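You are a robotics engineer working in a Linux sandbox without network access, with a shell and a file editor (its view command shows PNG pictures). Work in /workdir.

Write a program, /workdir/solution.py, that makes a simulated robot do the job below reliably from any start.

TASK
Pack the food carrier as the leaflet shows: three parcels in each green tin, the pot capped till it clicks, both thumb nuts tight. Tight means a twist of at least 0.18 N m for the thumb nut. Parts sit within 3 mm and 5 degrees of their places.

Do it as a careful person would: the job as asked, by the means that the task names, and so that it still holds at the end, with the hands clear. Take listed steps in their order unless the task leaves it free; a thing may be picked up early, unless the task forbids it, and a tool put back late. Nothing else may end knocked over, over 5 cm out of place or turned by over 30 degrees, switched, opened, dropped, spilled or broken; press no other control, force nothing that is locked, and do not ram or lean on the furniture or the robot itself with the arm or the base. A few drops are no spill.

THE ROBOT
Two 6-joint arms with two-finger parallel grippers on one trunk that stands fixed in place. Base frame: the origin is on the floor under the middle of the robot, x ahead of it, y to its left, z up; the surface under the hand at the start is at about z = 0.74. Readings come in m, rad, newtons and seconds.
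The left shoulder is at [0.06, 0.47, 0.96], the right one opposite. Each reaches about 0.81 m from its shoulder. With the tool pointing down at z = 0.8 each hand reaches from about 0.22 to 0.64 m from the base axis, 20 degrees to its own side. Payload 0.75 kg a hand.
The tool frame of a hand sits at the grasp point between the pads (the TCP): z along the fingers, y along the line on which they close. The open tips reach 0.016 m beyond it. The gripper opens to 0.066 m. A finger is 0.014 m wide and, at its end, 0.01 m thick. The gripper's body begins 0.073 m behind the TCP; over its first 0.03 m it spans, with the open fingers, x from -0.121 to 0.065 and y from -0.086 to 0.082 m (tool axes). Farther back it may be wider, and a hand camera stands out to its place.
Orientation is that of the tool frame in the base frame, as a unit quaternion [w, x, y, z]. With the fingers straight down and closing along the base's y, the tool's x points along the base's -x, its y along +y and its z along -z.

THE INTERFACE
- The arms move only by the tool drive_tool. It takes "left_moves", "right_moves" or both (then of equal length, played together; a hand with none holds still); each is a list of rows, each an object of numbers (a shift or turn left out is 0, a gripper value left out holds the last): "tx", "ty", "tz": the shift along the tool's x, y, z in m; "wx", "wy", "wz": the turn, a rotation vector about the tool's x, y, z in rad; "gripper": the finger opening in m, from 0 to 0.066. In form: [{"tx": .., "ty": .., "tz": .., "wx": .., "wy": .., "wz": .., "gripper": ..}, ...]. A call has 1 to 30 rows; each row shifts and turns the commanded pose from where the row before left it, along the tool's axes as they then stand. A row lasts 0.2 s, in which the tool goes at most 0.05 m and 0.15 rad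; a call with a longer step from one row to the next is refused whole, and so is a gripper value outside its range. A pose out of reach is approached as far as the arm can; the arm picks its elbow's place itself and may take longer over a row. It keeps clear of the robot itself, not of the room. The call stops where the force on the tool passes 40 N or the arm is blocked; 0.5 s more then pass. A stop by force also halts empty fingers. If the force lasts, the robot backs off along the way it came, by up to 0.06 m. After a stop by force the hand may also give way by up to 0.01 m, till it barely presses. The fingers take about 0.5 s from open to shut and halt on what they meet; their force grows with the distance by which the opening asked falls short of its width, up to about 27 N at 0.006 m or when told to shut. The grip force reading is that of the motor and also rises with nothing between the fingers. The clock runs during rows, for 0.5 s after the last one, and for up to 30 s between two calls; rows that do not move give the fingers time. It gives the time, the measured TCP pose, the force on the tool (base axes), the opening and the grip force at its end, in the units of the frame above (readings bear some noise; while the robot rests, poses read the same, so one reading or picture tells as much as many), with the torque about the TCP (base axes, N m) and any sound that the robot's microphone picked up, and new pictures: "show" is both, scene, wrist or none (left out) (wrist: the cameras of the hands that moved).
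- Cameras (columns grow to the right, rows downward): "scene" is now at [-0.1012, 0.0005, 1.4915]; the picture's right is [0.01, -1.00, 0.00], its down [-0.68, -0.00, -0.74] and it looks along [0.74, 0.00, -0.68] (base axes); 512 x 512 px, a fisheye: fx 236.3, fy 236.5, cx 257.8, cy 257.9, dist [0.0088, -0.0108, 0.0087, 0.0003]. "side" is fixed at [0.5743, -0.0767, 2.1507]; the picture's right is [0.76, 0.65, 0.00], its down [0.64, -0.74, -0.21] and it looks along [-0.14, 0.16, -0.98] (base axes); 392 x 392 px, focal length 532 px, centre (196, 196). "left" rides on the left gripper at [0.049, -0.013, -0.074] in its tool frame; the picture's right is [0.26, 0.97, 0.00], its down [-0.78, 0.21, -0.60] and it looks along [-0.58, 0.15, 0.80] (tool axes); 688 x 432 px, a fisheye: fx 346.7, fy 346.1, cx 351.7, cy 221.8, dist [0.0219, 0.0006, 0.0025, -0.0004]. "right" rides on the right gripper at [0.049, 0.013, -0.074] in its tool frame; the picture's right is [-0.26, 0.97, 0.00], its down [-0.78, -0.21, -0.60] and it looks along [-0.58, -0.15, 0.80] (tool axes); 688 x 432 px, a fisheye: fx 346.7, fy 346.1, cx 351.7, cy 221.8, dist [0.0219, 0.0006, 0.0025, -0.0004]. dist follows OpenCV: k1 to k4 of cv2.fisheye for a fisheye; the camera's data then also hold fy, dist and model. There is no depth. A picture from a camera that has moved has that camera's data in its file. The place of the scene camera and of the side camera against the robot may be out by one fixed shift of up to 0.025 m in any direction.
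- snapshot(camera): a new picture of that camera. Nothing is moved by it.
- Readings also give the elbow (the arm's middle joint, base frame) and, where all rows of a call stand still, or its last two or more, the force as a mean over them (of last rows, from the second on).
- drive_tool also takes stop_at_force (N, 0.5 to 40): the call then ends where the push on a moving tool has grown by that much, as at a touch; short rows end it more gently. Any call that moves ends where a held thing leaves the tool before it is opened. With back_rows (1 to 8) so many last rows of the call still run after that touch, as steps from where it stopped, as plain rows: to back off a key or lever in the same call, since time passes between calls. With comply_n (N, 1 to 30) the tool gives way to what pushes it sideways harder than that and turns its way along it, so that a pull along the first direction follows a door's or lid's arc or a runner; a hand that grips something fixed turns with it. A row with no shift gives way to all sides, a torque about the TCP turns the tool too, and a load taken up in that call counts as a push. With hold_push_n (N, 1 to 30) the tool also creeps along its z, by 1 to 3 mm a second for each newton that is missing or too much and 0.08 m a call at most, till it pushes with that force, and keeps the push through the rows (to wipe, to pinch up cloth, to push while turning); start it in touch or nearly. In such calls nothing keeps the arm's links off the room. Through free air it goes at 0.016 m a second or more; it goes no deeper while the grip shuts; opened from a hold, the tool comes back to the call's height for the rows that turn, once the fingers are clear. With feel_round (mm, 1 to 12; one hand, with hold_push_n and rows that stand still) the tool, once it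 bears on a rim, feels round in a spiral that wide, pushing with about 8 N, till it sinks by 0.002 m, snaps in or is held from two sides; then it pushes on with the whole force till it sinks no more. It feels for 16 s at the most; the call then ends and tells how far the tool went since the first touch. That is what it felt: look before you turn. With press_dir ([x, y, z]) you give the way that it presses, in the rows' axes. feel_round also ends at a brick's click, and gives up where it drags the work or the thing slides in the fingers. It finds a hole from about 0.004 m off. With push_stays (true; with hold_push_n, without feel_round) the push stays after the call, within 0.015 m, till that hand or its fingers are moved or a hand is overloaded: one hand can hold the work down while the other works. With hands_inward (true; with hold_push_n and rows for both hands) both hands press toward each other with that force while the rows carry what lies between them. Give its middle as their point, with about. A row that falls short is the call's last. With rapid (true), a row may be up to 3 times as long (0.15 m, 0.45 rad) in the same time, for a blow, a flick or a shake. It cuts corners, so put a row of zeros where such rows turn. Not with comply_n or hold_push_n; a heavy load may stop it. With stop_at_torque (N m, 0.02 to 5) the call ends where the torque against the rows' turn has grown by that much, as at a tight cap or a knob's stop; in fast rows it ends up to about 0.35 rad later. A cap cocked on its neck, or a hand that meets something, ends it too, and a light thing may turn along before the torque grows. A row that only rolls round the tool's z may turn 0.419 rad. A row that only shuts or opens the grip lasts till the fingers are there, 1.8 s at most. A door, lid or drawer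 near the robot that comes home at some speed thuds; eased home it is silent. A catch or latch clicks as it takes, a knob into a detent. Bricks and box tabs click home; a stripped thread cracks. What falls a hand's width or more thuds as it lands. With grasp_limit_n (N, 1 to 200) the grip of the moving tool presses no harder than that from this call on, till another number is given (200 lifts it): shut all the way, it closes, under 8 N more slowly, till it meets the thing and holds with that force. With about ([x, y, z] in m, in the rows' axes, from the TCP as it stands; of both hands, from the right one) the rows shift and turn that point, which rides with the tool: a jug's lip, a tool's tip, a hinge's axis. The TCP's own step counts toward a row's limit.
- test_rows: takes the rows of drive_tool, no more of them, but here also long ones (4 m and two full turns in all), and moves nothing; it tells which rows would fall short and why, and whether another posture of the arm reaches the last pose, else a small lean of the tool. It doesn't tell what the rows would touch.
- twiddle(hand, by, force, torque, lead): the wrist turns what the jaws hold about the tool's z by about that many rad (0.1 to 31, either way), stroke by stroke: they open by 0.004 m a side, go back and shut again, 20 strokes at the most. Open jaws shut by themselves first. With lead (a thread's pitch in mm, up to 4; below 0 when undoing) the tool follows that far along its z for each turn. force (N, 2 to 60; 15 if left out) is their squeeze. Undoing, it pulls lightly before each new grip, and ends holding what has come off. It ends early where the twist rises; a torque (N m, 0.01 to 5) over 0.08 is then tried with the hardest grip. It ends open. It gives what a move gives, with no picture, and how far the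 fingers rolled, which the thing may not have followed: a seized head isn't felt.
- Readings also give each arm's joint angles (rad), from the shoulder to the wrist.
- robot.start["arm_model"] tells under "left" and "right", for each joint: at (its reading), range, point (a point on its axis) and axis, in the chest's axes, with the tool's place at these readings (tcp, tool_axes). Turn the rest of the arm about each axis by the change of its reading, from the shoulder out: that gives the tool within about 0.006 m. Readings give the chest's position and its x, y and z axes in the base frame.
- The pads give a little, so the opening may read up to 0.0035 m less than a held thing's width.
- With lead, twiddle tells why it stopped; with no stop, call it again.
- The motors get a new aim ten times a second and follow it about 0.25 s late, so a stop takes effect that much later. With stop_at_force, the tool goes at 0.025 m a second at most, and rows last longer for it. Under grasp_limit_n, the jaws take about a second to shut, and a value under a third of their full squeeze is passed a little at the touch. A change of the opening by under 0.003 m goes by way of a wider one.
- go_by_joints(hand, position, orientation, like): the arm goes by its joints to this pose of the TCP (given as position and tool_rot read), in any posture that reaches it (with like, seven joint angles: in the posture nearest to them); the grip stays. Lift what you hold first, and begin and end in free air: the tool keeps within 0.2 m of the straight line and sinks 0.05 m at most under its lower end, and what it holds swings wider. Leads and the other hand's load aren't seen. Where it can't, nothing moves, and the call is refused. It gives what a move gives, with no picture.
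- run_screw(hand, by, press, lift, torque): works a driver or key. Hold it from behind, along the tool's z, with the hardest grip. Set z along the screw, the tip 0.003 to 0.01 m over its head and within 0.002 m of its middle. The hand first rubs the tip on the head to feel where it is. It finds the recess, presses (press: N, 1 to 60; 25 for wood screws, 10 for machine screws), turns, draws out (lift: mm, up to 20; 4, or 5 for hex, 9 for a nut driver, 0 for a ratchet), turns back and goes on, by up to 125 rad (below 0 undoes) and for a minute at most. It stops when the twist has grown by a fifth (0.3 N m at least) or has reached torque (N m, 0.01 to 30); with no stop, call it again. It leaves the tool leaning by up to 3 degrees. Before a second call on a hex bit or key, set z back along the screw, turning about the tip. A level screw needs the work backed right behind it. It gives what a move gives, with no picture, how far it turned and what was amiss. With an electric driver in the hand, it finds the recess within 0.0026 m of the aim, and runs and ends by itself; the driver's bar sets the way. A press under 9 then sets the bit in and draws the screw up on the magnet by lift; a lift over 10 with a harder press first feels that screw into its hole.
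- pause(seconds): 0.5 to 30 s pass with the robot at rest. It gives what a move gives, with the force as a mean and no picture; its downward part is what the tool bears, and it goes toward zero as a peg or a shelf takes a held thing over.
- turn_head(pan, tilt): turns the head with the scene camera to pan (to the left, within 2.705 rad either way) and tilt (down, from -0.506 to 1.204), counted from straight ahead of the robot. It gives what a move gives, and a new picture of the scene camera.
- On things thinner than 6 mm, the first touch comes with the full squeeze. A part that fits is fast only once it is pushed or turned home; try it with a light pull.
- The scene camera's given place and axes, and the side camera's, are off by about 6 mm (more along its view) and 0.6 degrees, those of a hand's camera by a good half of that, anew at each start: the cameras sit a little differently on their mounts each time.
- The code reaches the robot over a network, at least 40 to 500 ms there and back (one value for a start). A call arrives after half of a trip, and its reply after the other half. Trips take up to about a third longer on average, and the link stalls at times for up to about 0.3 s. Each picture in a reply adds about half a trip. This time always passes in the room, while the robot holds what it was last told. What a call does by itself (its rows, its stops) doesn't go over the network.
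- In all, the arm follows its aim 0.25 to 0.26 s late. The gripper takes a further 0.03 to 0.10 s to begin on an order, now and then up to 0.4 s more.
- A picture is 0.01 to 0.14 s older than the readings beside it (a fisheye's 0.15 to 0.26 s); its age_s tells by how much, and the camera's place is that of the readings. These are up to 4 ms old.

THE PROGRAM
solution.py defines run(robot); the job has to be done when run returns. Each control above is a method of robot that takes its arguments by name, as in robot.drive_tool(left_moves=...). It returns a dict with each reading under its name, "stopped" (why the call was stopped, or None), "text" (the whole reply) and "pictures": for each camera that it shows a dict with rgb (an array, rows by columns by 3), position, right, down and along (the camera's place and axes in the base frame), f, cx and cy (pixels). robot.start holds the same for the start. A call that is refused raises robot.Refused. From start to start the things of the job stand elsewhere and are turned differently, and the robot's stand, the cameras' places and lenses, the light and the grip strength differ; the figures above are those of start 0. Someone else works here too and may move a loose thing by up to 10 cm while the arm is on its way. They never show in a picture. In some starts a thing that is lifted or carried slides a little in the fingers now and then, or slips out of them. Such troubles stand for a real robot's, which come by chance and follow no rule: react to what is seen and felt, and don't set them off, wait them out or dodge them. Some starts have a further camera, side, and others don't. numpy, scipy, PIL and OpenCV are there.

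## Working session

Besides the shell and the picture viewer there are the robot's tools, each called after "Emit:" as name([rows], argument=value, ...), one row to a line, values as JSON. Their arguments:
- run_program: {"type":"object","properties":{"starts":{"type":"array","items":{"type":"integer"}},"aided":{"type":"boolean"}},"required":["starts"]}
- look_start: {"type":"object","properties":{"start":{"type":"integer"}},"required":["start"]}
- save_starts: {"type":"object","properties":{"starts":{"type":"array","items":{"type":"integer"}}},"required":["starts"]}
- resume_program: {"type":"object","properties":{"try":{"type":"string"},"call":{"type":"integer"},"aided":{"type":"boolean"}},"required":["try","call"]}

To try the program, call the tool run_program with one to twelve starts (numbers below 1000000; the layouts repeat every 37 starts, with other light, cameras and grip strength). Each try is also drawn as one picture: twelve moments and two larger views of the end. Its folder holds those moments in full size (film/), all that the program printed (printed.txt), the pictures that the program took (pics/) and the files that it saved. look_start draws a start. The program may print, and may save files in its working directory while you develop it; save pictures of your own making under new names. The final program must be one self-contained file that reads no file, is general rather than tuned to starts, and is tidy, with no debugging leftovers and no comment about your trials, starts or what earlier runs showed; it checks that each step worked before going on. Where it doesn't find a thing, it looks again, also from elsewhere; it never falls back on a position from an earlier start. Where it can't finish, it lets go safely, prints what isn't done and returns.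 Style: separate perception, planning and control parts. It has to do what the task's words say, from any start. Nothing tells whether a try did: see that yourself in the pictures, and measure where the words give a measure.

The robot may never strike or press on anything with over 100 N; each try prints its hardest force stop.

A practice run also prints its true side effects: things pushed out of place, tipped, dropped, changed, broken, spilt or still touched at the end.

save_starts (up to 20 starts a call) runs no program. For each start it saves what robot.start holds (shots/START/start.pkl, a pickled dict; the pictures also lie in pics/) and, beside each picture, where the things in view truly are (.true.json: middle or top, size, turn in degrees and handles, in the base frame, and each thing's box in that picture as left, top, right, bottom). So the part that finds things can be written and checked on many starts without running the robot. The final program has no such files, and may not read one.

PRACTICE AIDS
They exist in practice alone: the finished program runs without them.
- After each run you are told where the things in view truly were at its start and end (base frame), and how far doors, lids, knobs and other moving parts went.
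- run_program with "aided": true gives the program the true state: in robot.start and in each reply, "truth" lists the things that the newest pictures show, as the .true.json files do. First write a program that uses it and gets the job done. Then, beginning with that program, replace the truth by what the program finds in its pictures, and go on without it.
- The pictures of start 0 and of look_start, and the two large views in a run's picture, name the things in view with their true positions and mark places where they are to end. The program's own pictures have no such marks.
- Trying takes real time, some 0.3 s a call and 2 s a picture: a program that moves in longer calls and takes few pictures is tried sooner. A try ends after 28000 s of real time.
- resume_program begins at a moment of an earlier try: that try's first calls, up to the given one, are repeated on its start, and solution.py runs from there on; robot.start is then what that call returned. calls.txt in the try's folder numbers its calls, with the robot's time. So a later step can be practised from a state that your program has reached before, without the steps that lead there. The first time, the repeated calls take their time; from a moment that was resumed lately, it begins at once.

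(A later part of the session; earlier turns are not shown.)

```bash
cd /workdir && ls && wc -l src/* dev/* && cat bx.sh && cat src/a_head.py src/b_dims.py
```

```text
bx.sh
dev
mk.py
mont.py
pics
pv.py
rs.py
runs
shots
solution.py
src
start0
stats.py
v
   107 src/a_head.py
    53 src/b_dims.py
   129 src/c_pictures.py
   142 src/d_outlines.py
   182 src/e_fit.py
   134 src/f_detect.py
   111 src/g_chart.py
    74 src/g_ground.py
    21 src/g_track.py
    77 src/k_chain.py
   153 src/l_plan.py
   183 src/l_room.py
   118 src/m_arm.py
   313 src/n_job.py
    10 dev/a3.py
    49 dev/arm0.py
    62 dev/arm1.py
    43 dev/ba.py
    41 dev/base.py
    44 dev/box.py
    52 dev/data.py
    53 dev/dims.py
    20 dev/e1.py
    31 dev/e2.py
    52 dev/e3.py
    27 dev/e4.py
    26 dev/env.py
   731 dev/errs.pkl
    67 dev/fing.py
    36 dev/fing2.py
     1 dev/finger.npy
     1 dev/finger2.npy
    39 dev/fitkin.py
    58 dev/hooks.py
    26 dev/kin.py
    17 dev/lay.py
    19 dev/log.py
     1 dev/model0.py
    10 dev/ref_009_start0.pkl
     8 dev/ref_009_start10.pkl
    14 dev/ref_009_start13.pkl
    14 dev/ref_009_start16.pkl
    12 dev/ref_009_start17.pkl
     7 dev/ref_009_start19.pkl
    11 dev/ref_009_start2.pkl
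    14 dev/ref_009_start4.pkl
    12 dev/ref_009_start5.pkl
    11 dev/ref_009_start7.pkl
    14 dev/ref_009_start9.pkl
    85 dev/sfm.py
     7 dev/sv_009_start0.pkl
     2 dev/sv_009_start10.pkl
     3 dev/sv_009_start13.pkl
    12 dev/sv_009_start16.pkl
     5 dev/sv_009_start17.pkl
     2 dev/sv_009_start19.pkl
     9 dev/sv_009_start2.pkl
     4 dev/sv_009_start4.pkl
     8 dev/sv_009_start5.pkl
     5 dev/sv_009_start7.pkl
     7 dev/sv_009_start9.pkl
     8 dev/t1.py
    13 dev/t10.py
    11 dev/t11.py
    25 dev/t12.py
    15 dev/t13.py
     9 dev/t14.py
    16 dev/t15.py
    16 dev/t16.py
    12 dev/t2.py
    20 dev/t3.py
     6 dev/t4.py
    22 dev/t5.py
    33 dev/t6.py
    10 dev/t7.py
    20 dev/t8.py
    13 dev/t9.py
    24 dev/util.py
    25 dev/x1.py
    39 dev/x2.py
     9 dev/x3.py
  3925 total
#!/bin/bash
cd /workdir; cat src/a_head.py src/b_dims.py src/k_chain.py src/c_pictures.py src/d_outlines.py src/e_fit.py src/f_detect.py src/g_*.py $(ls src/l_*.py src/m_*.py src/n_*.py 2>/dev/null) dev/hooks.py "$@" > solution.py; python3 -c "import ast;ast.parse(open('/workdir/solution.py').read())"
"""Packs the food carrier: tins, parcels, pot, cap, lid and thumb nuts, in the leaflet's order.

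Poses are 4x4 matrices in the base frame; lengths are in m and angles in rad.
"""
import functools
import itertools
from dataclasses import dataclass, field

import cv2
import numpy as np
from scipy.signal import fftconvolve
from scipy.spatial.transform import Rotation

MM = 0.001
DEG = np.pi / 180
UP = np.array([0.0, 0.0, 1.0])


# ======================================================================================
# Geometry
# ======================================================================================

def turn(rotvec):
    """Rotation matrix of a rotation vector."""
    return cv2.Rodrigues(np.asarray(rotvec, float))[0]


def rotvec_of(matrix):
    skew = np.array([matrix[2, 1] - matrix[1, 2], matrix[0, 2] - matrix[2, 0], matrix[1, 0] - matrix[0, 1]]) / 2
    cosine, sine = (np.trace(matrix[:3, :3]) - 1) / 2, np.linalg.norm(skew) + 1e-15
    return skew * np.arctan2(sine, cosine) / sine if cosine > 0 else Rotation.from_matrix(matrix[:3, :3]).as_rotvec()


def pose(position=(0, 0, 0), rotation=None):
    out = np.eye(4)
    out[:3, 3] = position
    if rotation is not None:
        out[:3, :3] = rotation
    return out


def upright(x, y, z, yaw=0.0):
    return pose((x, y, z), turn(UP * yaw))


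def inverse(p):
    return pose(-p[:3, :3].T @ p[:3, 3], p[:3, :3].T)


def apply(p, points):
    return np.asarray(points, float) @ p[:3, :3].T + p[:3, 3]


def shifted(p, shift):
    return pose(p[:3, 3] + shift, p[:3, :3])


def raised(p, height):
    return shifted(p, UP * height)


def at_height(p, z):
    return raised(p, z - p[2, 3])


def nudged(p, step):
    """The pose shifted by step[:3] and turned about its own origin by step[3:], in the outer axes."""
    return pose(p[:3, 3] + step[:3], turn(step[3:]) @ p[:3, :3])


def difference(a, b):
    """The step that nudges pose b onto pose a."""
    return np.r_[a[:3, 3] - b[:3, 3], rotvec_of(a[:3, :3] @ b[:3, :3].T)]


def yaw_of(p):
    return np.arctan2(p[1, 0], p[0, 0])


def tilt_of(p):
    return np.arccos(min(1.0, abs(p[2, 2])))


def wrapped(angle, period=2 * np.pi):
    return (angle + period / 2) % period - period / 2


def unit(v):
    return v / (np.linalg.norm(v, axis=-1, keepdims=True) + 1e-12)


def dot(a, b):
    return (a * b).sum(-1)


def flat_distance(a, b):
    return np.linalg.norm((np.asarray(a) - b)[..., :2], axis=-1)


def heading(angle):
    angle = np.asarray(angle, float)
    return np.stack([np.cos(angle), np.sin(angle), 0 * angle], -1)


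def tool_down(position, yaw=0.0, pitch=0.0):
    """A tool pose with the fingers down; the hand's camera looks along the yaw, and a pitch swings the tips that way."""
    return pose(position, turn(UP * yaw) @ turn((0, -pitch, 0)) @ np.diag([-1.0, 1.0, -1.0]))


# ======================================================================================
# The parts. Each has its origin in the middle of its foot and its x along its length.
# ======================================================================================

TABLE_Z = 0.74


@dataclass
class Size:
    bead_r: float = 65.16 * MM
    bead_z: float = 35.56 * MM
    bead_t: float = 1.96 * MM
    lid_bead_r: float = 65.82 * MM
    lid_bead_z: float = 3.24 * MM
    lid_bead_t: float = 1.78 * MM
    rod_x: float = 79.04 * MM
    ear_r: float = 9.37 * MM
    hole_r: float = 4.28 * MM
    ear_z: float = 28.97 * MM
    lid_ear_z: float = 2.78 * MM
    rib_y: float = 17.70 * MM
    rib_half: float = 1.00 * MM
    rib_z: float = 8.50 * MM
    plate_r: float = 69.64 * MM
    plate_z: float = 5.39 * MM
    tab_x: float = 91.65 * MM
    tab_y: float = 11.63 * MM
    rod_z: float = 137.80 * MM
    tip_r: float = 1.96 * MM
    rod_r: float = 3.00 * MM
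    nut_r: float = 13.11 * MM
    nut_z: float = 15.13 * MM
    bore_r: float = 3.41 * MM
    cap_r: float = 27.53 * MM
    cap_z: float = 8.72 * MM
    pot_r: float = 24.49 * MM
    pot_z: float = 24.88 * MM
    pot_foot_r: float = 21.00 * MM
    paste_r: float = 22.06 * MM
    paste_z: float = 22.88 * MM
    parcel_x: float = 31.85 * MM
    parcel_y: float = 13.69 * MM
    parcel_z: float = 14.29 * MM
    parcel_end: float = 2.08 * MM
    parcel_round: float = 2.65 * MM


S = Size()
TRAY_HALF_SIZE, TRAY_FLOOR_Z, TRAY_RIM_Z = np.array([100 * MM, 92.5 * MM]), TABLE_Z + 4 * MM, TABLE_Z + 10 * MM
LEAFLET_HALF_WIDTH, LEAFLET_HEIGHT, LEAFLET_LEAN = 0.21, 0.265, 30 * DEG
WIDEST_OPENING = 66 * MM
```

```bash
cd /workdir && cat src/k_chain.py src/c_pictures.py src/d_outlines.py
```

```text
# ======================================================================================
# The arms' kinematics
# ======================================================================================

class Estimate:
    """A pose that is fitted to pictures, with where it is expected and how far off that may be."""

    def __init__(self, expected, spread):
        self.pose = expected
        self.expect(expected, spread)

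    def expect(self, expected, spread):
        self.expected, self.spread = expected, np.array(spread, float)

    def error(self):
        return difference(self.pose, self.expected)

    def move(self, step):
        self.pose = nudged(self.pose, step)


class JointOffsets:
    """How far the joints truly stand from their readings."""

    def __init__(self):
        self.angles, self.spread = np.zeros(6), np.array([0.8, 0.4, 0.4, 2.5, 2.0, 3.0]) * DEG

    def error(self):
        return self.angles

    def move(self, step):
        self.angles = self.angles + step


class Chain:
    """One arm as the robot's own model has it, and how the true arm differs from that."""

    def __init__(self, model, chest):
        self.used = [j for j, axis in enumerate(model['axis']) if np.any(axis)]
        self.rest = np.array(model['at'])[self.used]
        self.limits = np.array(model['range'])[self.used]
        self.points = apply(chest, np.array(model['point'])[self.used])
        self.axes = unit(np.array(model['axis'])[self.used]) @ chest[:3, :3].T
        self.tool = chest @ pose(model['tcp'], Rotation.from_matrix(np.array(model['tool_axes']).T).as_matrix())
        self.shoulder = self.points[1]
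        self.offsets = JointOffsets()
        self.base = Estimate(pose(self.shoulder), [6 * MM, 2.5 * MM, 3 * MM, 0.25 * DEG, 0.35 * DEG, 0.01 * DEG])

    def forward(self, joints):
        """The tool's pose as the robot reads it, and its Jacobian."""
        rotation, shift = np.eye(3), np.zeros(3)
        points, axes = np.empty((6, 3)), np.empty((6, 3))
        for j, angle in enumerate(joints - self.rest):
            points[j], axes[j] = rotation @ self.points[j] + shift, rotation @ self.axes[j]
            rotation = rotation @ turn(self.axes[j] * angle)
            shift = points[j] - rotation @ self.points[j]
        tool = pose(shift, rotation) @ self.tool
        return tool, np.vstack([np.cross(axes, tool[:3, 3] - points).T, axes.T])

    def true_forward(self, joints):
        """Where the tool truly is at these readings, and its Jacobian."""
        tool, jacobian = self.forward(joints + self.offsets.angles)
        return self.base.pose @ shifted(tool, -self.shoulder), jacobian

    def solve(self, target, seed):
        """The readings near the seed at which the tool truly has this pose, or None."""
        joints = seed.copy()
        for _ in range(30):
            tool, jacobian = self.true_forward(joints)
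            error = difference(target, tool)
            if np.abs(error).max() < 1e-6:
                return joints
            step = np.linalg.solve(jacobian.T @ jacobian + 1e-7 * np.eye(6), jacobian.T @ error)
            joints = joints + step * min(1.0, 0.5 / np.abs(step).max())
        return None


# ======================================================================================
# Perception: pictures
# ======================================================================================

class Lens:
    """A fisheye lens."""

    def __init__(self, data):
        self.focal = np.array([data['f'], data.get('fy', data['f'])])
        self.centre = np.array([data['cx'], data['cy']])
        self.dist = np.array(data['dist'], float)
        self.size = np.array(data['rgb'].shape[1::-1])

    def stretch(self, angle):
        (k1, k2, k3, k4), square = self.dist, angle * angle
        return 1 + square * (k1 + square * (k2 + square * (k3 + square * k4)))

    def pixels(self, points):
        radius = np.hypot(points[..., 0], points[..., 1]) + 1e-12
        angle = np.minimum(np.arctan2(radius, points[..., 2]), 1.6)
        return self.centre + self.focal * points[..., :2] * (angle * self.stretch(angle) / radius)[..., None]

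    def rays(self, pixels):
        flat = (pixels - self.centre) / self.focal
        radius = angle = np.linalg.norm(flat, axis=-1, keepdims=True) + 1e-12
        for _ in range(5):
            angle = radius / self.stretch(angle)
        return np.concatenate([flat * np.sin(angle) / radius, np.cos(angle)], -1)


class HandCamera:
    """The camera on one hand, with all that has to be learnt before its pictures can be measured."""

    def __init__(self, chain, data, joints):
        self.chain, self.lens = chain, Lens(data)
        axes = Rotation.from_matrix(np.array([data['right'], data['down'], data['along']]).T).as_matrix()
        self.mount = Estimate(inverse(chain.forward(joints)[0]) @ pose(data['position'], axes), [3 * MM] * 3 + [0.35 * DEG] * 3)
        self.table_colours = []


class Picture:
    """A hand camera's picture, in colours balanced so that the table is a neutral grey of 1."""

    CHANNELS = {'bright': (1 / 3, 1 / 3, 1 / 3), 'dark': (-1 / 3, -1 / 3, -1 / 3), 'navy': (0, -1, 1), 'not navy': (0, 1, -1),
                'leaf': (0.43, 0.43, -1.07), 'brass': (0.7, 0.6, -1), 'red': (1, -1, 0)}

    def __init__(self, camera, rgb, joints, opening):
        self.camera, self.lens, self.joints, self.opening = camera, camera.lens, joints, opening
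        self.wobble = Estimate(pose(), [0.25 * MM] * 3 + [0.05 * DEG] * 3)
        self._arm_state = (None, None)
        self.rgb = np.ascontiguousarray(rgb)
        self.white = self._table_colour()
        self.blocked = self._black_things()

    def _table_colour(self):
        """The exposure comes from this picture, the colour cast from all of this camera's."""
        grid = np.stack(np.meshgrid(*(np.arange(0, n, 6) for n in self.lens.size)), -1).reshape(-1, 2)
        spots, colours = self.on_plane(grid, TABLE_Z), self.rgb[grid[:, 1], grid[:, 0]] + 1.0
        likely = (spots[:, 0] > 0.2) & (spots[:, 0] < 0.7) & (np.abs(spots[:, 1]) < 0.6)
        likely &= (colours.min(1) > 55) & (colours.max(1) < 1.45 * colours.min(1))
        known = self.camera.table_colours
        if likely.sum() > 300:
            logs = np.log(colours[likely])
            mode = np.median(logs, 0)
            for _ in range(4):
                off = logs - mode
                closeness = np.exp(-off.var(1) / 0.03 ** 2 - (off.mean(1) / 0.25) ** 2)
                mode = closeness @ logs / closeness.sum()
            known.append(np.exp(mode))
            usual = np.median(known, 0)
            return usual * np.clip(np.exp(mode).mean() / usual.mean(), 0.75, 1.3)
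        return np.median(known, 0) if known else np.full(3, 128.0)

    def _black_things(self):
        """Where fingers, arms or the lid's handle hide what lies behind them."""
        colour = self.colours(1.5)
        top, low = colour.max(2), colour.min(2)
        black = ((top < 0.5) & (top - low < 0.05 + 0.15 * top)).astype(np.uint8)
        black = cv2.morphologyEx(black, cv2.MORPH_OPEN, np.ones((5, 5), np.uint8))
        black[[0, -1]] = black[:, [0, -1]] = 1
        return cv2.dilate(black, np.ones((7, 7), np.uint8)) > 0

    def colours(self, blur=0.7):
        return cv2.GaussianBlur(self.rgb.astype(np.float32), (0, 0), blur) / self.white.astype(np.float32)

    def arm_state(self):
        """The tool's true pose and the arm's Jacobian."""
        chain = self.camera.chain
        key = chain.offsets.angles.tobytes() + chain.base.pose.tobytes()
        if self._arm_state[0] != key:
            self._arm_state = (key, chain.true_forward(self.joints))
        return self._arm_state[1]

    @property
    def tool(self):
        return nudged(self.arm_state()[0], self.wobble.error())

    @property
    def eye(self):
        return self.tool @ self.camera.mount.pose

    def project(self, points):
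        return self.lens.pixels(apply(inverse(self.eye), points))

    def looks_down_on(self, point):
        way = point - self.eye[:3, 3]
        return np.hypot(way[0], way[1]) < -1.5 * way[2]

    def on_plane(self, pixels, z):
        eye = self.eye
        rays = self.lens.rays(np.asarray(pixels, float)) @ eye[:3, :3].T
        return eye[:3, 3] + rays * ((z - eye[2, 3]) / np.minimum(rays[..., 2:], -1e-3))

    def sample(self, pixels):
        """Balanced colours at these pixels, and whether each can be seen."""
        colours = cv2.remap(self.rgb, pixels.astype(np.float32), None, cv2.INTER_LINEAR) / self.white
        return np.minimum(colours, 255 / self.white.max()), self.clear(pixels)

    def hide(self, points):
        """Marks what lies behind the body that these points span as hidden."""
        hull = cv2.convexHull(np.rint(self.project(points)).astype(np.int32))
        mask = cv2.fillConvexPoly(np.zeros(self.blocked.shape, np.uint8), hull, 1)
        self.blocked = self.blocked | (cv2.dilate(mask, np.ones((7, 7), np.uint8)) > 0)

    def clear(self, pixels):
        spots = np.clip(np.rint(pixels), 0, self.lens.size - 1).astype(int)
        return ~self.blocked[spots[..., 1], spots[..., 0]]


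# ======================================================================================
# Perception: the outlines that the parts show to a camera
# ======================================================================================

@dataclass
class Curve:
    """An edge of a part. Seen from the camera, the channel is higher on the left of the tangents."""
    name: str
    points: np.ndarray
    tangents: np.ndarray
    channel: str
    contrast: float
    reach: float = 1.0

    def only(self, keep):
        return Curve(self.name, self.points[keep], self.tangents[keep], self.channel, self.contrast, self.reach)


def circle(radius, z, count, x=0.0):
    angles = (np.arange(count) + 0.5) * 2 * np.pi / count
    return heading(angles) * radius + (x, 0, z), heading(angles + np.pi / 2)


def segment(start, end, count):
    return np.linspace(start, end, count), np.tile(unit(np.subtract(end, start)), (count, 1))


def joined(*pieces):
    return tuple(np.vstack(part) for part in zip(*pieces))


def flanks(points, tangents, radius, eye):
    """The two outlines of a tube: the one on its right, and the one on its left, which runs backward."""
    side = unit(np.cross(tangents, eye - points)) * radius
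    return (points + side, tangents), (points - side, -tangents)


def silhouette(cloud, eye, count):
    """The outline of a convex body that is given by points on it."""
    ahead = unit(cloud.mean(0) - eye)
    right = unit(np.cross(ahead, (0.3, 1.0, 0.0)))
    rays = cloud - eye
    flat = rays @ np.array([right, np.cross(right, ahead)]).T / (rays @ ahead)[:, None]
    order = cv2.convexHull((flat * 1000).astype(np.float32), returnPoints=False)[:, 0]
    order = np.r_[order, order[0]]
    way = np.r_[0, np.cumsum(np.linalg.norm(np.diff(flat[order], axis=0), axis=1))]

    def along(shares):
        return np.stack([np.interp(shares % 1 * way[-1], way, cloud[order, c]) for c in range(3)], -1)

    shares = np.arange(count) / count
    return along(shares), unit(along(shares + 0.3 / count) - along(shares - 0.3 / count))


def hidden_by_drum(points, eye, radius, top, x=0.0):
    """Whether an upright cylinder with this top stands between the points and the eye."""
    shares = np.clip((top - points[:, 2]) / (eye[2] - points[:, 2]), 0, 1)
    way = points[:, None] + (eye - points)[:, None] * (shares[:, None] * np.linspace(0.2, 1, 8))[..., None]
    return (np.hypot(way[..., 0] - x, way[..., 1]) < radius).any(1) & (shares > 0)


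def rim_curves(eye, radius, z, thickness):
    outer, inner = flanks(*circle(radius, z, 90), thickness, eye)
    return [Curve('rim', *inner, 'navy', 0.12), Curve('rim outside', *outer, 'navy', 0.08, 2.5 * MM)]


def ear_curves(eye, z, rim_r, rim_z):
    curves = []
    for x in (-S.rod_x, S.rod_x):
        points, tangents = circle(S.hole_r, z, 14, x)
        for curve in (Curve('ear', *circle(S.ear_r, z, 28, x), 'bright', 0.1, 3 * MM), Curve('hole', points, -tangents, 'bright', 0.1, 2 * MM)):
            free = np.abs(curve.points[:, 0]) > S.rod_x - 5.5 * MM
            curves.append(curve.only(free & ~hidden_by_drum(curve.points, eye, rim_r + 1.5 * MM, rim_z)))
    return curves


def tin_outline(eye):
    return rim_curves(eye, S.bead_r, S.bead_z, S.bead_t) + ear_curves(eye, S.ear_z, S.bead_r + S.bead_t, S.bead_z + S.bead_t)


def ribbed_tin_outline(eye):
    """Seen from the side, each rib shows a dark flank below its bright crest."""
    curves, side = tin_outline(eye), np.sign(eye[1])
    if abs(eye[1]) > 0.45 * eye[2]:
        for y in (-S.rib_y, S.rib_y):
            edge = y + side * S.rib_half
            curves.append(Curve('rib', *segment((50 * MM * side, edge, S.rib_z), (-50 * MM * side, edge, S.rib_z), 30), 'bright', 0.12, 3 * MM))
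    return curves


def lid_outline(eye):
    return rim_curves(eye, S.lid_bead_r, S.lid_bead_z, S.lid_bead_t) + ear_curves(eye, S.lid_ear_z, S.lid_bead_r + S.lid_bead_t, S.lid_bead_z + S.lid_bead_t)


def frame_outline(eye):
    plate = Curve('rim', *circle(S.plate_r, S.plate_z, 90), 'bright', 0.1)
    curves = [plate.only(np.abs(plate.points[:, 1]) > S.tab_y + 3 * MM)]
    near, far, y, z = S.plate_r + 3 * MM, S.tab_x, S.tab_y, S.plate_z
    tab = joined(segment((near, -y, z), (far - 2 * MM, -y, z), 7), segment((far, 2 * MM - y, z), (far, y - 2 * MM, z), 7),
                 segment((far - 2 * MM, y, z), (near, y, z), 7))
    for side in (-1, 1):
        curves.append(Curve('tab', *(part * (side, side, 1) for part in tab), 'bright', 0.1, 4 * MM))
        curves.append(Curve('tip', *circle(S.tip_r, S.rod_z, 14, side * S.rod_x), 'bright', 0.15, 2 * MM))
    return curves


def nut_outline(eye):
    points, tangents = circle(S.bore_r, S.nut_z, 12)
    return [Curve('rim', *circle(S.nut_r, S.nut_z, 48), 'brass', 0.2), Curve('bore', points, -tangents, 'bright', 0.2, 2 * MM)]


def cap_outline(eye):
    return [Curve('rim', *circle(S.cap_r, S.cap_z, 60), 'red', 0.2)]


def pot_outline(eye):
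    return [Curve('rim', *circle(S.pot_r, S.pot_z, 60), 'bright', 0.12), Curve('paste', *circle(S.paste_r, S.paste_z, 30), 'red', 0.2)]


def parcel_outline(eye):
    """A parcel is a pillow: full in the middle, thin at its ends."""
    cloud = []
    for along in np.linspace(-1, 1, 11):
        half = S.parcel_z / 2 - (S.parcel_z / 2 - S.parcel_end) * along ** 4
        for angle in np.linspace(0, 2 * np.pi, 16, endpoint=False):
            cloud.append((along * S.parcel_x, np.sign(np.cos(angle)) * (S.parcel_y - S.parcel_round) + S.parcel_round * np.cos(angle),
                          S.parcel_z / 2 + half * np.sin(angle)))
    return [Curve('rim', *silhouette(np.array(cloud), eye, 64), 'leaf', 0.13)]


# One finger's tip edge and the two edges that run back from it, in the tool's axes with y counted from the pad.
FINGER_EDGES = np.array([(13.9, 14.1, -12.0), (8.9, 0.1, 15.9), (-1.2, -0.1, 15.2), (-17.7, 4.4, -30.0)]) * MM


def finger_outline(opening):
    corners = FINGER_EDGES + (0, opening / 2, 0)
    points, tangents = joined(*(segment(a + (b - a) * margin, b - (b - a) * margin, 10)
                                for a, b, margin in zip(corners, corners[1:], (0.08, 0.22, 0.08))))
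    mirror = np.array([1, -1, 1])
    return [Curve('finger', *joined((points, tangents), (points * mirror, -tangents * mirror)), 'dark', 0.25)]
```

```bash
cd /workdir && cat src/l_plan.py src/l_room.py
```

```text
# ======================================================================================
# Planning: grips, views and relays
# ======================================================================================

ANY_YAW = tuple(np.arange(0, 360, 15) * DEG)
BOTH_WAYS = (0.0, np.pi)
FINGERTIP_Z, PAD_X = 16 * MM, 3.5 * MM


@dataclass(frozen=True)
class Handling:
    """How a kind of part is gripped. A hold is (x, y, yaw, cost); the turns are those that leave the part the same."""
    holds: tuple
    turns: tuple
    tips: float
    opening: float
    widths: tuple
    force: float
    easy_pitch: float = 30 * DEG
    rolls: tuple = (0.0,)
    pad_x: float = PAD_X


def wall_holds(angles):
    """On a tin's wall at these angles from the ear behind the hand, with the tool's y toward the tin's middle."""
    return tuple((*heading(ear + angle * DEG)[:2] * 64.5 * MM, ear + (angle + 90) * DEG, ((angle - 90) / 45) ** 2)
                 for angle in angles for ear in BOTH_WAYS)


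def middle_holds(yaws, offsets=(0.0,)):
    return tuple((x, 0.0, yaw, (x / (14 * MM)) ** 2) for yaw in yaws for x in offsets)


TIN_HANDLING = Handling(wall_holds(range(35, 120, 10)), BOTH_WAYS, 13 * MM, 28 * MM, (1.5 * MM, 7 * MM), 200, 15 * DEG)
HANDLING = {
    GREEN_TIN: TIN_HANDLING,
    SAUCE_TIN: TIN_HANDLING,
    LID: Handling(middle_holds(BOTH_WAYS), BOTH_WAYS, 29 * MM, 34 * MM, (4 * MM, 18 * MM), 200, 25 * DEG, tuple(np.arange(-30, 31, 10) * DEG)),
    PARCEL: Handling(middle_holds(BOTH_WAYS, np.arange(-15, 16, 5) * MM), BOTH_WAYS, 5 * MM, 44 * MM, (20 * MM, 33 * MM), 15, 30 * DEG, (-12 * DEG, 0.0, 12 * DEG)),
    POT: Handling(middle_holds(ANY_YAW), ANY_YAW, 11 * MM, 64 * MM, (38 * MM, 51 * MM), 15, 20 * DEG),
    CAP: Handling(middle_holds(ANY_YAW), ANY_YAW, 3 * MM, 66 * MM, (49 * MM, 58 * MM), 20, 20 * DEG),
    NUT: Handling(middle_holds(ANY_YAW), ANY_YAW, 6 * MM, 42 * MM, (20 * MM, 28 * MM), 20, pad_x=1 * MM),
}


@functools.cache
def grips_of(kind):
    """The tool's poses on a part, in the part's axes, and the cost of each."""
    way, grips, costs = HANDLING[kind], [], []
    tips = np.array(list(itertools.product((-2 * MM, 9 * MM), (-way.opening / 2, way.opening / 2), [FINGERTIP_Z])))
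    for (x, y, yaw, cost), pitch, roll in itertools.product(way.holds, np.arange(-35, 51, 5) * DEG, way.rolls):
        tool = tool_down((0, 0, 0), yaw, pitch) @ pose(rotation=turn((roll, 0, 0)))
        pad, heights = apply(tool, (way.pad_x, 0, FINGERTIP_Z - 4 * MM)), apply(tool, tips)[:, 2]
        grips.append(shifted(tool, (x - pad[0], y - pad[1], max(way.tips - heights.mean(), 2.5 * MM - heights.min()))))
        costs.append(cost + (pitch / way.easy_pitch) ** 2 + (roll / (15 * DEG)) ** 2 + 2 * abs(roll) * (kind is PARCEL) / (12 * DEG))
    return np.array(grips), np.array(costs)


@dataclass
class Transfer:
    """Which arm takes a thing with which grip, and where the thing is to go."""
    cost: float
    arm: str
    grip: np.ndarray
    goal: np.ndarray
    is_relay: bool = False


class Planner:
    """Chooses grips, spots to pass things on, and camera poses."""

    RELAY_COST = 3.0

    def __init__(self, cameras):
        self.cameras = cameras
        self.reaches = {name: Reach(camera.chain) for name, camera in cameras.items()}

    def hidden_ear(self, grips):
        """For each grip on a tin, by how many pixels the ear behind the hand lies outside the left camera's picture."""
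        camera = self.cameras['left']
        ears = np.array([apply(inverse(grip @ camera.mount.pose), (np.sign(grip[0, 0]) * S.rod_x, 0, S.ear_z)) for grip in grips])
        pixels = camera.lens.pixels(ears)
        return np.maximum(20 - pixels, pixels + 20 - camera.lens.size).max(1).clip(0)

    def strain(self, name, tools):
        """The strain at these poses and a little above them."""
        reach = self.reaches[name]
        return np.maximum(reach.strain(tools), reach.strain(tools + pose(UP * 60 * MM) - np.eye(4)))

    def with_crowding(self, name, tools, costs, room, opening, most=150):
        """Adds a cost for coming near obstacles to the cheapest poses, and rules out all others."""
        total, order = np.full(len(tools), np.inf), np.argsort(costs)
        order = order[np.isfinite(costs[order])]
        for first in range(0, len(order), most):
            chosen = order[first:first + most]
            if costs[chosen[0]] > total.min() + 2:
                break
            gaps = room.gaps(points_of(self.reaches[name], tools[chosen], hand_points(name, opening)))
            total[chosen] = costs[chosen] + np.where(gaps > 0, 8 * np.exp(-gaps / (4 * MM)), 20 - gaps / MM)
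        return total

    def placings(self, kind, goals, room, opening, steepest):
        """For each grip of the left hand, the cost of the best way to put a part at one of these goals, and that goal."""
        grips, costs = grips_of(kind)
        tools = goals[:, None] @ grips
        if kind in (GREEN_TIN, SAUCE_TIN):
            costs = costs + (self.hidden_ear(grips) / (60 if kind is GREEN_TIN else 4)) ** 2
        costs = np.where(np.arccos(-grips[:, 2, 2].clip(-1, 1)) < steepest, costs, np.inf) + self.strain('left', tools)
        best = np.argsort(costs, 0)[:3]
        picks = np.arange(len(grips))
        totals = self.with_crowding('left', tools[best, picks].reshape(-1, 4, 4), costs[best, picks].ravel(), room, opening, 600).reshape(best.shape)
        return totals.min(0), goals[best[totals.argmin(0), picks]]

    def transfers(self, thing, placings, room, spots):
        """Ways to bring a thing to its goal or nearer to it, the best first."""
        way, (grips, costs), (placing_costs, goals) = HANDLING[thing.kind], grips_of(thing.kind), placings
        tools = thing.pose @ grips
        direct = self.with_crowding('left', tools, self.strain('left', tools) + placing_costs, room, way.opening)
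        found = [Transfer(direct[k], 'left', grips[k], goals[k]) for k in np.argsort(direct)[:6]]
        if direct.min() > self.RELAY_COST + placing_costs.min():
            rests, onward = self.rests(thing, spots, placing_costs)
            for name in self.reaches:
                picks = self.with_crowding(name, tools, self.strain(name, tools) + costs, room, way.opening)
                chosen = np.argsort(picks)[:80]
                pairs = (rests[:, None] @ grips[chosen]).reshape(-1, 4, 4)
                totals = self.strain(name, pairs) + (onward[:, None] + picks[chosen] + self.RELAY_COST).ravel()
                totals = self.with_crowding(name, pairs, totals, room, way.opening, 300)
                found += [Transfer(totals[k], name, grips[chosen[k % len(chosen)]], rests[k // len(chosen)], True) for k in np.argsort(totals)[:40:8]]
        return sorted((transfer for transfer in found if np.isfinite(transfer.cost)), key=lambda transfer: transfer.cost)

    def rests(self, thing, spots, placing_costs):
        """Poses in which a thing could wait for the left hand, and what it would cost from each."""
        left = self.reaches['left'].shoulder
        spots = spots[flat_distance(spots, left) < flat_distance(thing.position, left) + 20 * MM]
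        spots = spots[np.argsort(flat_distance(spots, thing.position) + 8 * np.maximum(flat_distance(spots, left) - 0.52, 0))]
        spots = np.vstack([spots[:60:3], spots[np.argsort(flat_distance(spots, thing.position) + flat_distance(spots, self.reaches['right'].shoulder)
                                                          + 2.5 * flat_distance(spots, left).clip(0.52))][:120:4]])
        rests = np.array([upright(*spot, yaw_of(thing.pose) + yaw) for spot in spots for yaw in np.arange(0, 360, 30) * DEG]).reshape(-1, 4, 4)
        usable = np.argsort(placing_costs)[:60]
        onward = (self.strain('left', rests[:, None] @ grips_of(thing.kind)[0][usable]) + placing_costs[usable]).min(1)
        return rests, np.minimum(onward, placing_costs.min() + 8 + 60 * (flat_distance(rests[:, :3, 3], left) - 0.5).clip(0))

    def view(self, name, room, point, distance, yaw, aside=18 * DEG):
        """The pose from which a hand's camera sees a point best, from this distance and about along this yaw."""
        sight = self.cameras[name].mount.pose[:3, 3] * (1, 0.5, 1) + distance * np.array([-np.sin(aside), 0, np.cos(aside)])
        angles = np.array(list(itertools.product(np.arange(-180, 180, 15), np.arange(-15, 51, 5)))) * DEG
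        tools = np.array([tool_down(point, yaw + swing, pitch) @ pose(-sight) for swing, pitch in angles])
        costs = self.reaches[name].strain(tools) + (angles[:, 0] / (50 * DEG)) ** 2 + (angles[:, 1] / (20 * DEG)) ** 2
        gaps = room.gaps(points_of(self.reaches[name], tools, hand_points(name, WIDEST_OPENING)))
        costs += np.where(gaps > 15 * MM, 0, np.inf)
        return tools[costs.argmin()] if np.isfinite(costs.min()) else None


# ======================================================================================
# Planning: what an arm reaches, and what it has to keep clear of
# ======================================================================================

class Reach:
    """Which tool poses suit an arm. Its methods take stacks of poses."""

    def __init__(self, chain):
        self.chain = chain
        shoulder, elbow, wrist = chain.points[[1, 2, 4]]
        self.upper, self.fore, self.hand = np.linalg.norm([elbow - shoulder, wrist - elbow, chain.tool[:3, 3] - wrist], axis=1)
        self.longest = 0.977 * (self.upper + self.fore)

    @property
    def shoulder(self):
        return self.chain.base.pose[:3, 3]

    def wrists(self, tools):
        """Where the wrist is, seen from the shoulder."""
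        return tools[..., :3, 3] - self.hand * tools[..., :3, 2] - self.shoulder

    def forearms(self, tools):
        wrists = self.wrists(tools)
        span = np.linalg.norm(wrists, axis=-1, keepdims=True)
        dip = np.arccos(np.clip((span ** 2 + self.fore ** 2 - self.upper ** 2) / (2 * span * self.fore), -1, 1)) - np.arcsin(wrists[..., 2:] / span)
        return unit(wrists * (1, 1, 0)) * np.cos(dip) - UP * np.sin(dip)

    def wrist_angles(self, tools):
        """The forearm's roll, the wrist's bend and the hand's twist."""
        forearms, fingers, closing = self.forearms(tools), tools[..., :3, 2], tools[..., :3, 1]
        hinge = unit(np.cross(forearms, fingers))
        roll, bend = np.arccos(np.clip([dot(hinge, unit(np.cross(UP, forearms))), dot(forearms, fingers)], -1, 1))
        return roll, bend, np.arctan2(dot(np.cross(closing, hinge), fingers), dot(closing, hinge))

    def strain(self, tools):
        """A cost that rises toward each of the arm's limits and is infinite beyond them."""
        wrists, (roll, bend, twist) = self.wrists(tools), self.wrist_angles(tools)
        ranges = [(np.linalg.norm(wrists, axis=-1), 0.5, self.longest), (flat_distance(wrists, 0), 0.34, 0.19), (roll, 0, 75 * DEG),
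                  (bend, 45 * DEG, 14 * DEG), (bend, 95 * DEG, 116 * DEG), (np.abs(twist), 90 * DEG, 160 * DEG)]
        shares = np.maximum([(value - easy) / (limit - easy) for value, easy, limit in ranges], 0)
        return np.where(shares.max(0) < 1, 2 * (shares ** 4).sum(0), np.inf)

    def bearings(self, tool):
        """The wrist's bearing from the shoulder, and the hand's yaw counted so that it never winds past the wrist's stops."""
        x, y, _ = self.wrists(tool)
        rough = np.arctan2(y, x) + self.wrist_angles(tool)[2]
        return np.arctan2(y, x), rough + wrapped(np.arctan2(-tool[0, 1], tool[1, 1]) - rough)

    def sweep(self, start, goal):
        """Poses from one to the other, on an arc round the shoulder and at the start's height."""
        (bearing, yaw), (last_bearing, last_yaw) = self.bearings(start), self.bearings(goal)
        radius, last_radius = flat_distance(self.wrists(np.array([start, goal])), 0)
        rest = rotvec_of(turn(UP * (yaw - last_yaw)) @ goal[:3, :3] @ start[:3, :3].T)
        count = 2 + int(max(flat_distance(start[:3, 3], goal[:3, 3]) / 0.015, abs(last_yaw - yaw) / 0.1, np.linalg.norm(rest) / 0.1))
        tools = []
        for share in np.linspace(0, 1, count):
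            rotation = turn(UP * (last_yaw - yaw) * share) @ turn(rest * share) @ start[:3, :3]
            wrist = self.shoulder + heading(bearing + (last_bearing - bearing) * share) * (radius + (last_radius - radius) * share)
            tools.append(at_height(pose(wrist + self.hand * rotation[:, 2], rotation), start[2, 3]))
        return np.array(tools)

    def drawn_in(self, tools):
        """These poses, each drawn toward the shoulder as far as is needed to reach it."""
        wrists, tools = self.wrists(tools), tools.copy()
        beyond = flat_distance(wrists, 0) - np.sqrt((self.longest + 3 * MM) ** 2 - wrists[:, 2] ** 2)
        tools[:, :3, 3] -= unit(wrists * (1, 1, 0)) * np.maximum(beyond, 0)[:, None]
        return tools


def slab(z, x_from, x_to, y_from, y_to):
    """Points that fill a level rectangle; it is given in mm."""
    x, y = (np.linspace(a, b, 1 + int(np.ceil(abs(b - a) / 7))) for a, b in ((x_from, x_to), (y_from, y_to)))
    return np.array(list(itertools.product(x, y, [z]))) * MM


@functools.cache
def hand_points(name, opening):
    """Points on those faces of a hand that can meet something below it, in the tool's axes."""
    sections = [(16, -2, 9, 3), (6, -5, 11, 5), (-6, -9, 13, 10), (-20, -14, 17, 17), (-40, -24, 26, 24), (-60, -30, 30, 28)]
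    finger = np.vstack([slab(z, a, b, 0, thickness) for z, a, b, thickness in sections]) + (0, opening / 2, 0)
    lens = -13 if name == 'left' else 13
    rail = [slab(-73, -24, 24, -84, 84), slab(-98, -38, -30, -84, 84), slab(-98, 30, 38, -84, 84)]
    camera = [slab(-68, 42, 65, lens - 14, lens + 14), slab(-85, 30, 65, lens - 20, lens + 20), slab(-120, 45, 65, -35, 35)]
    box = [slab(-90, -105, -95, -25, 25), slab(-96, -88, -88, -25, 25), slab(-100, -81, -74, -25, 25), slab(-106, -67, -45, -25, 25), slab(-108, -120, -112, -25, 25)]
    return np.vstack([finger, finger * (1, -1, 1), *rail, *camera, *box])


@dataclass(frozen=True)
class Solid:
    """An upright box with round edges, as a part of a thing."""
    radius: float
    top: float
    x: float = 0.0
    y: float = 0.0
    half_x: float = 0.0
    half_y: float = 0.0

    def gaps(self, points):
        aside = np.maximum(np.abs(points[..., :2] - (self.x, self.y)) - (self.half_x, self.half_y), 0)
        return np.maximum(np.hypot(aside[..., 0], aside[..., 1]) - self.radius, points[..., 2] - self.top)


def at_both_rods(radius, top):
    return [Solid(radius, top, side * S.rod_x) for side in (-1, 1)]


TIN_SOLIDS = [Solid(67 * MM, 38 * MM), *at_both_rods(S.ear_r, S.ear_z)]
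SOLIDS = {
    FRAME: [Solid(S.plate_r, S.plate_z), *at_both_rods(13 * MM, S.plate_z), *at_both_rods(5 * MM, S.rod_z)],
    GREEN_TIN: TIN_SOLIDS,
    SAUCE_TIN: TIN_SOLIDS,
    LID: [Solid(67 * MM, 14 * MM), Solid(7 * MM, 44 * MM, half_x=36 * MM), *at_both_rods(S.ear_r, S.lid_ear_z)],
    PARCEL: [Solid(2 * MM, 17 * MM, half_x=31 * MM, half_y=12.5 * MM)],
    POT: [Solid(S.pot_r, 26 * MM)],
    CAP: [Solid(S.cap_r, 10 * MM)],
    NUT: [Solid(S.nut_r, 16 * MM)],
}


@functools.cache
def foot_points(kind):
    """Points that fill a part's underside."""
    grid = slab(0, -88, 88, -66, 66) if kind in ROUND_PARTS else slab(0, -33, 33, -33, 33)
    return grid[np.min([solid.gaps(grid) for solid in SOLIDS[kind]], 0) < 4 * MM]


class Room:
    """The obstacles on the table."""

    AMPLE = 50 * MM

    def __init__(self, ground=None, things=()):
        self.leaflet = ground and ground.leaflet
        self.bodies = [(thing.pose, SOLIDS[thing.kind]) for thing in things]
        if ground:
            (x, y), top = TRAY_HALF_SIZE - 3 * MM, TRAY_RIM_Z - TABLE_Z
            self.bodies.append((ground.tray, [rim for side in (-1, 1) for rim in (
                Solid(3 * MM, top, x=side * x, half_y=y), Solid(3 * MM, top, y=side * y, half_x=x))]))

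    def gaps(self, points):
        """How far each row of points stays from all obstacles."""
        gaps = np.full(points.shape[:-2], self.AMPLE)
        low, high = points.min(-2), points.max(-2)
        for placed, solids in self.bodies:
            extent = max(np.hypot(abs(s.x) + s.half_x, abs(s.y) + s.half_y) + s.radius for s in solids)
            near = flat_distance(np.clip(placed[:3, 3], low, high), placed[:3, 3]) < extent + self.AMPLE
            near &= low[..., 2] < placed[2, 3] + max(s.top for s in solids) + self.AMPLE
            local = apply(inverse(placed), points[near])
            gaps[near] = np.min([gaps[near]] + [solid.gaps(local).min(-1) for solid in solids], 0)
        if self.leaflet is not None:
            x, y, z = np.moveaxis(apply(inverse(self.leaflet), points), -1, 0)
            sides = z * np.sin(LEAFLET_LEAN) - x * np.cos(LEAFLET_LEAN), np.abs(y) - LEAFLET_HALF_WIDTH, z - LEAFLET_HEIGHT
            gaps = np.minimum(gaps, np.max(sides, 0).min(-1))
        return gaps


def points_of(reach, tools, body):
    """Where the points of a body that rides on the tool are at each of these poses, with those of the forearm's underside."""
    forearms = reach.forearms(tools)[:, None]
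    side = unit(np.cross(UP, forearms))
    axis = reach.shoulder + reach.wrists(tools)[:, None] - forearms * np.linspace(0, 0.2, 11)[:, None]
    forearm = [axis + np.cross(side, forearms) * 35 * MM + side * offset for offset in (-25 * MM, 0, 25 * MM)]
    return np.concatenate([body @ np.swapaxes(tools[:, :3, :3], 1, 2) + tools[:, None, :3, 3], *forearm], 1)


def route(reach, room, body, start, goal, margin=25 * MM):
    """The legs from one pose to another: up, across no higher than is needed, and down."""
    tools = reach.sweep(start, goal)
    heights = np.full(len(tools), min(start[2, 3], goal[2, 3]))
    heights[[0, -1]] = start[2, 3], goal[2, 3] + 12 * MM
    for _ in range(30):
        tools[:, 2, 3] = heights
        short = room.gaps(points_of(reach, reach.drawn_in(tools), body)) < margin
        if not short.any():
            break
        heights += short * 10 * MM
    heights = np.minimum(np.maximum.accumulate(heights), np.maximum.accumulate(heights[::-1])[::-1])
    ahead = np.abs(np.arange(len(tools))[:, None] - np.arange(len(tools)))
    tools[:, 2, 3] = (heights - 15 * MM * np.maximum(ahead - 2, 0)).max(1)
    tools = reach.drawn_in(tools)
    return [[tools[0]], list(tools[1:]), [goal]]
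```

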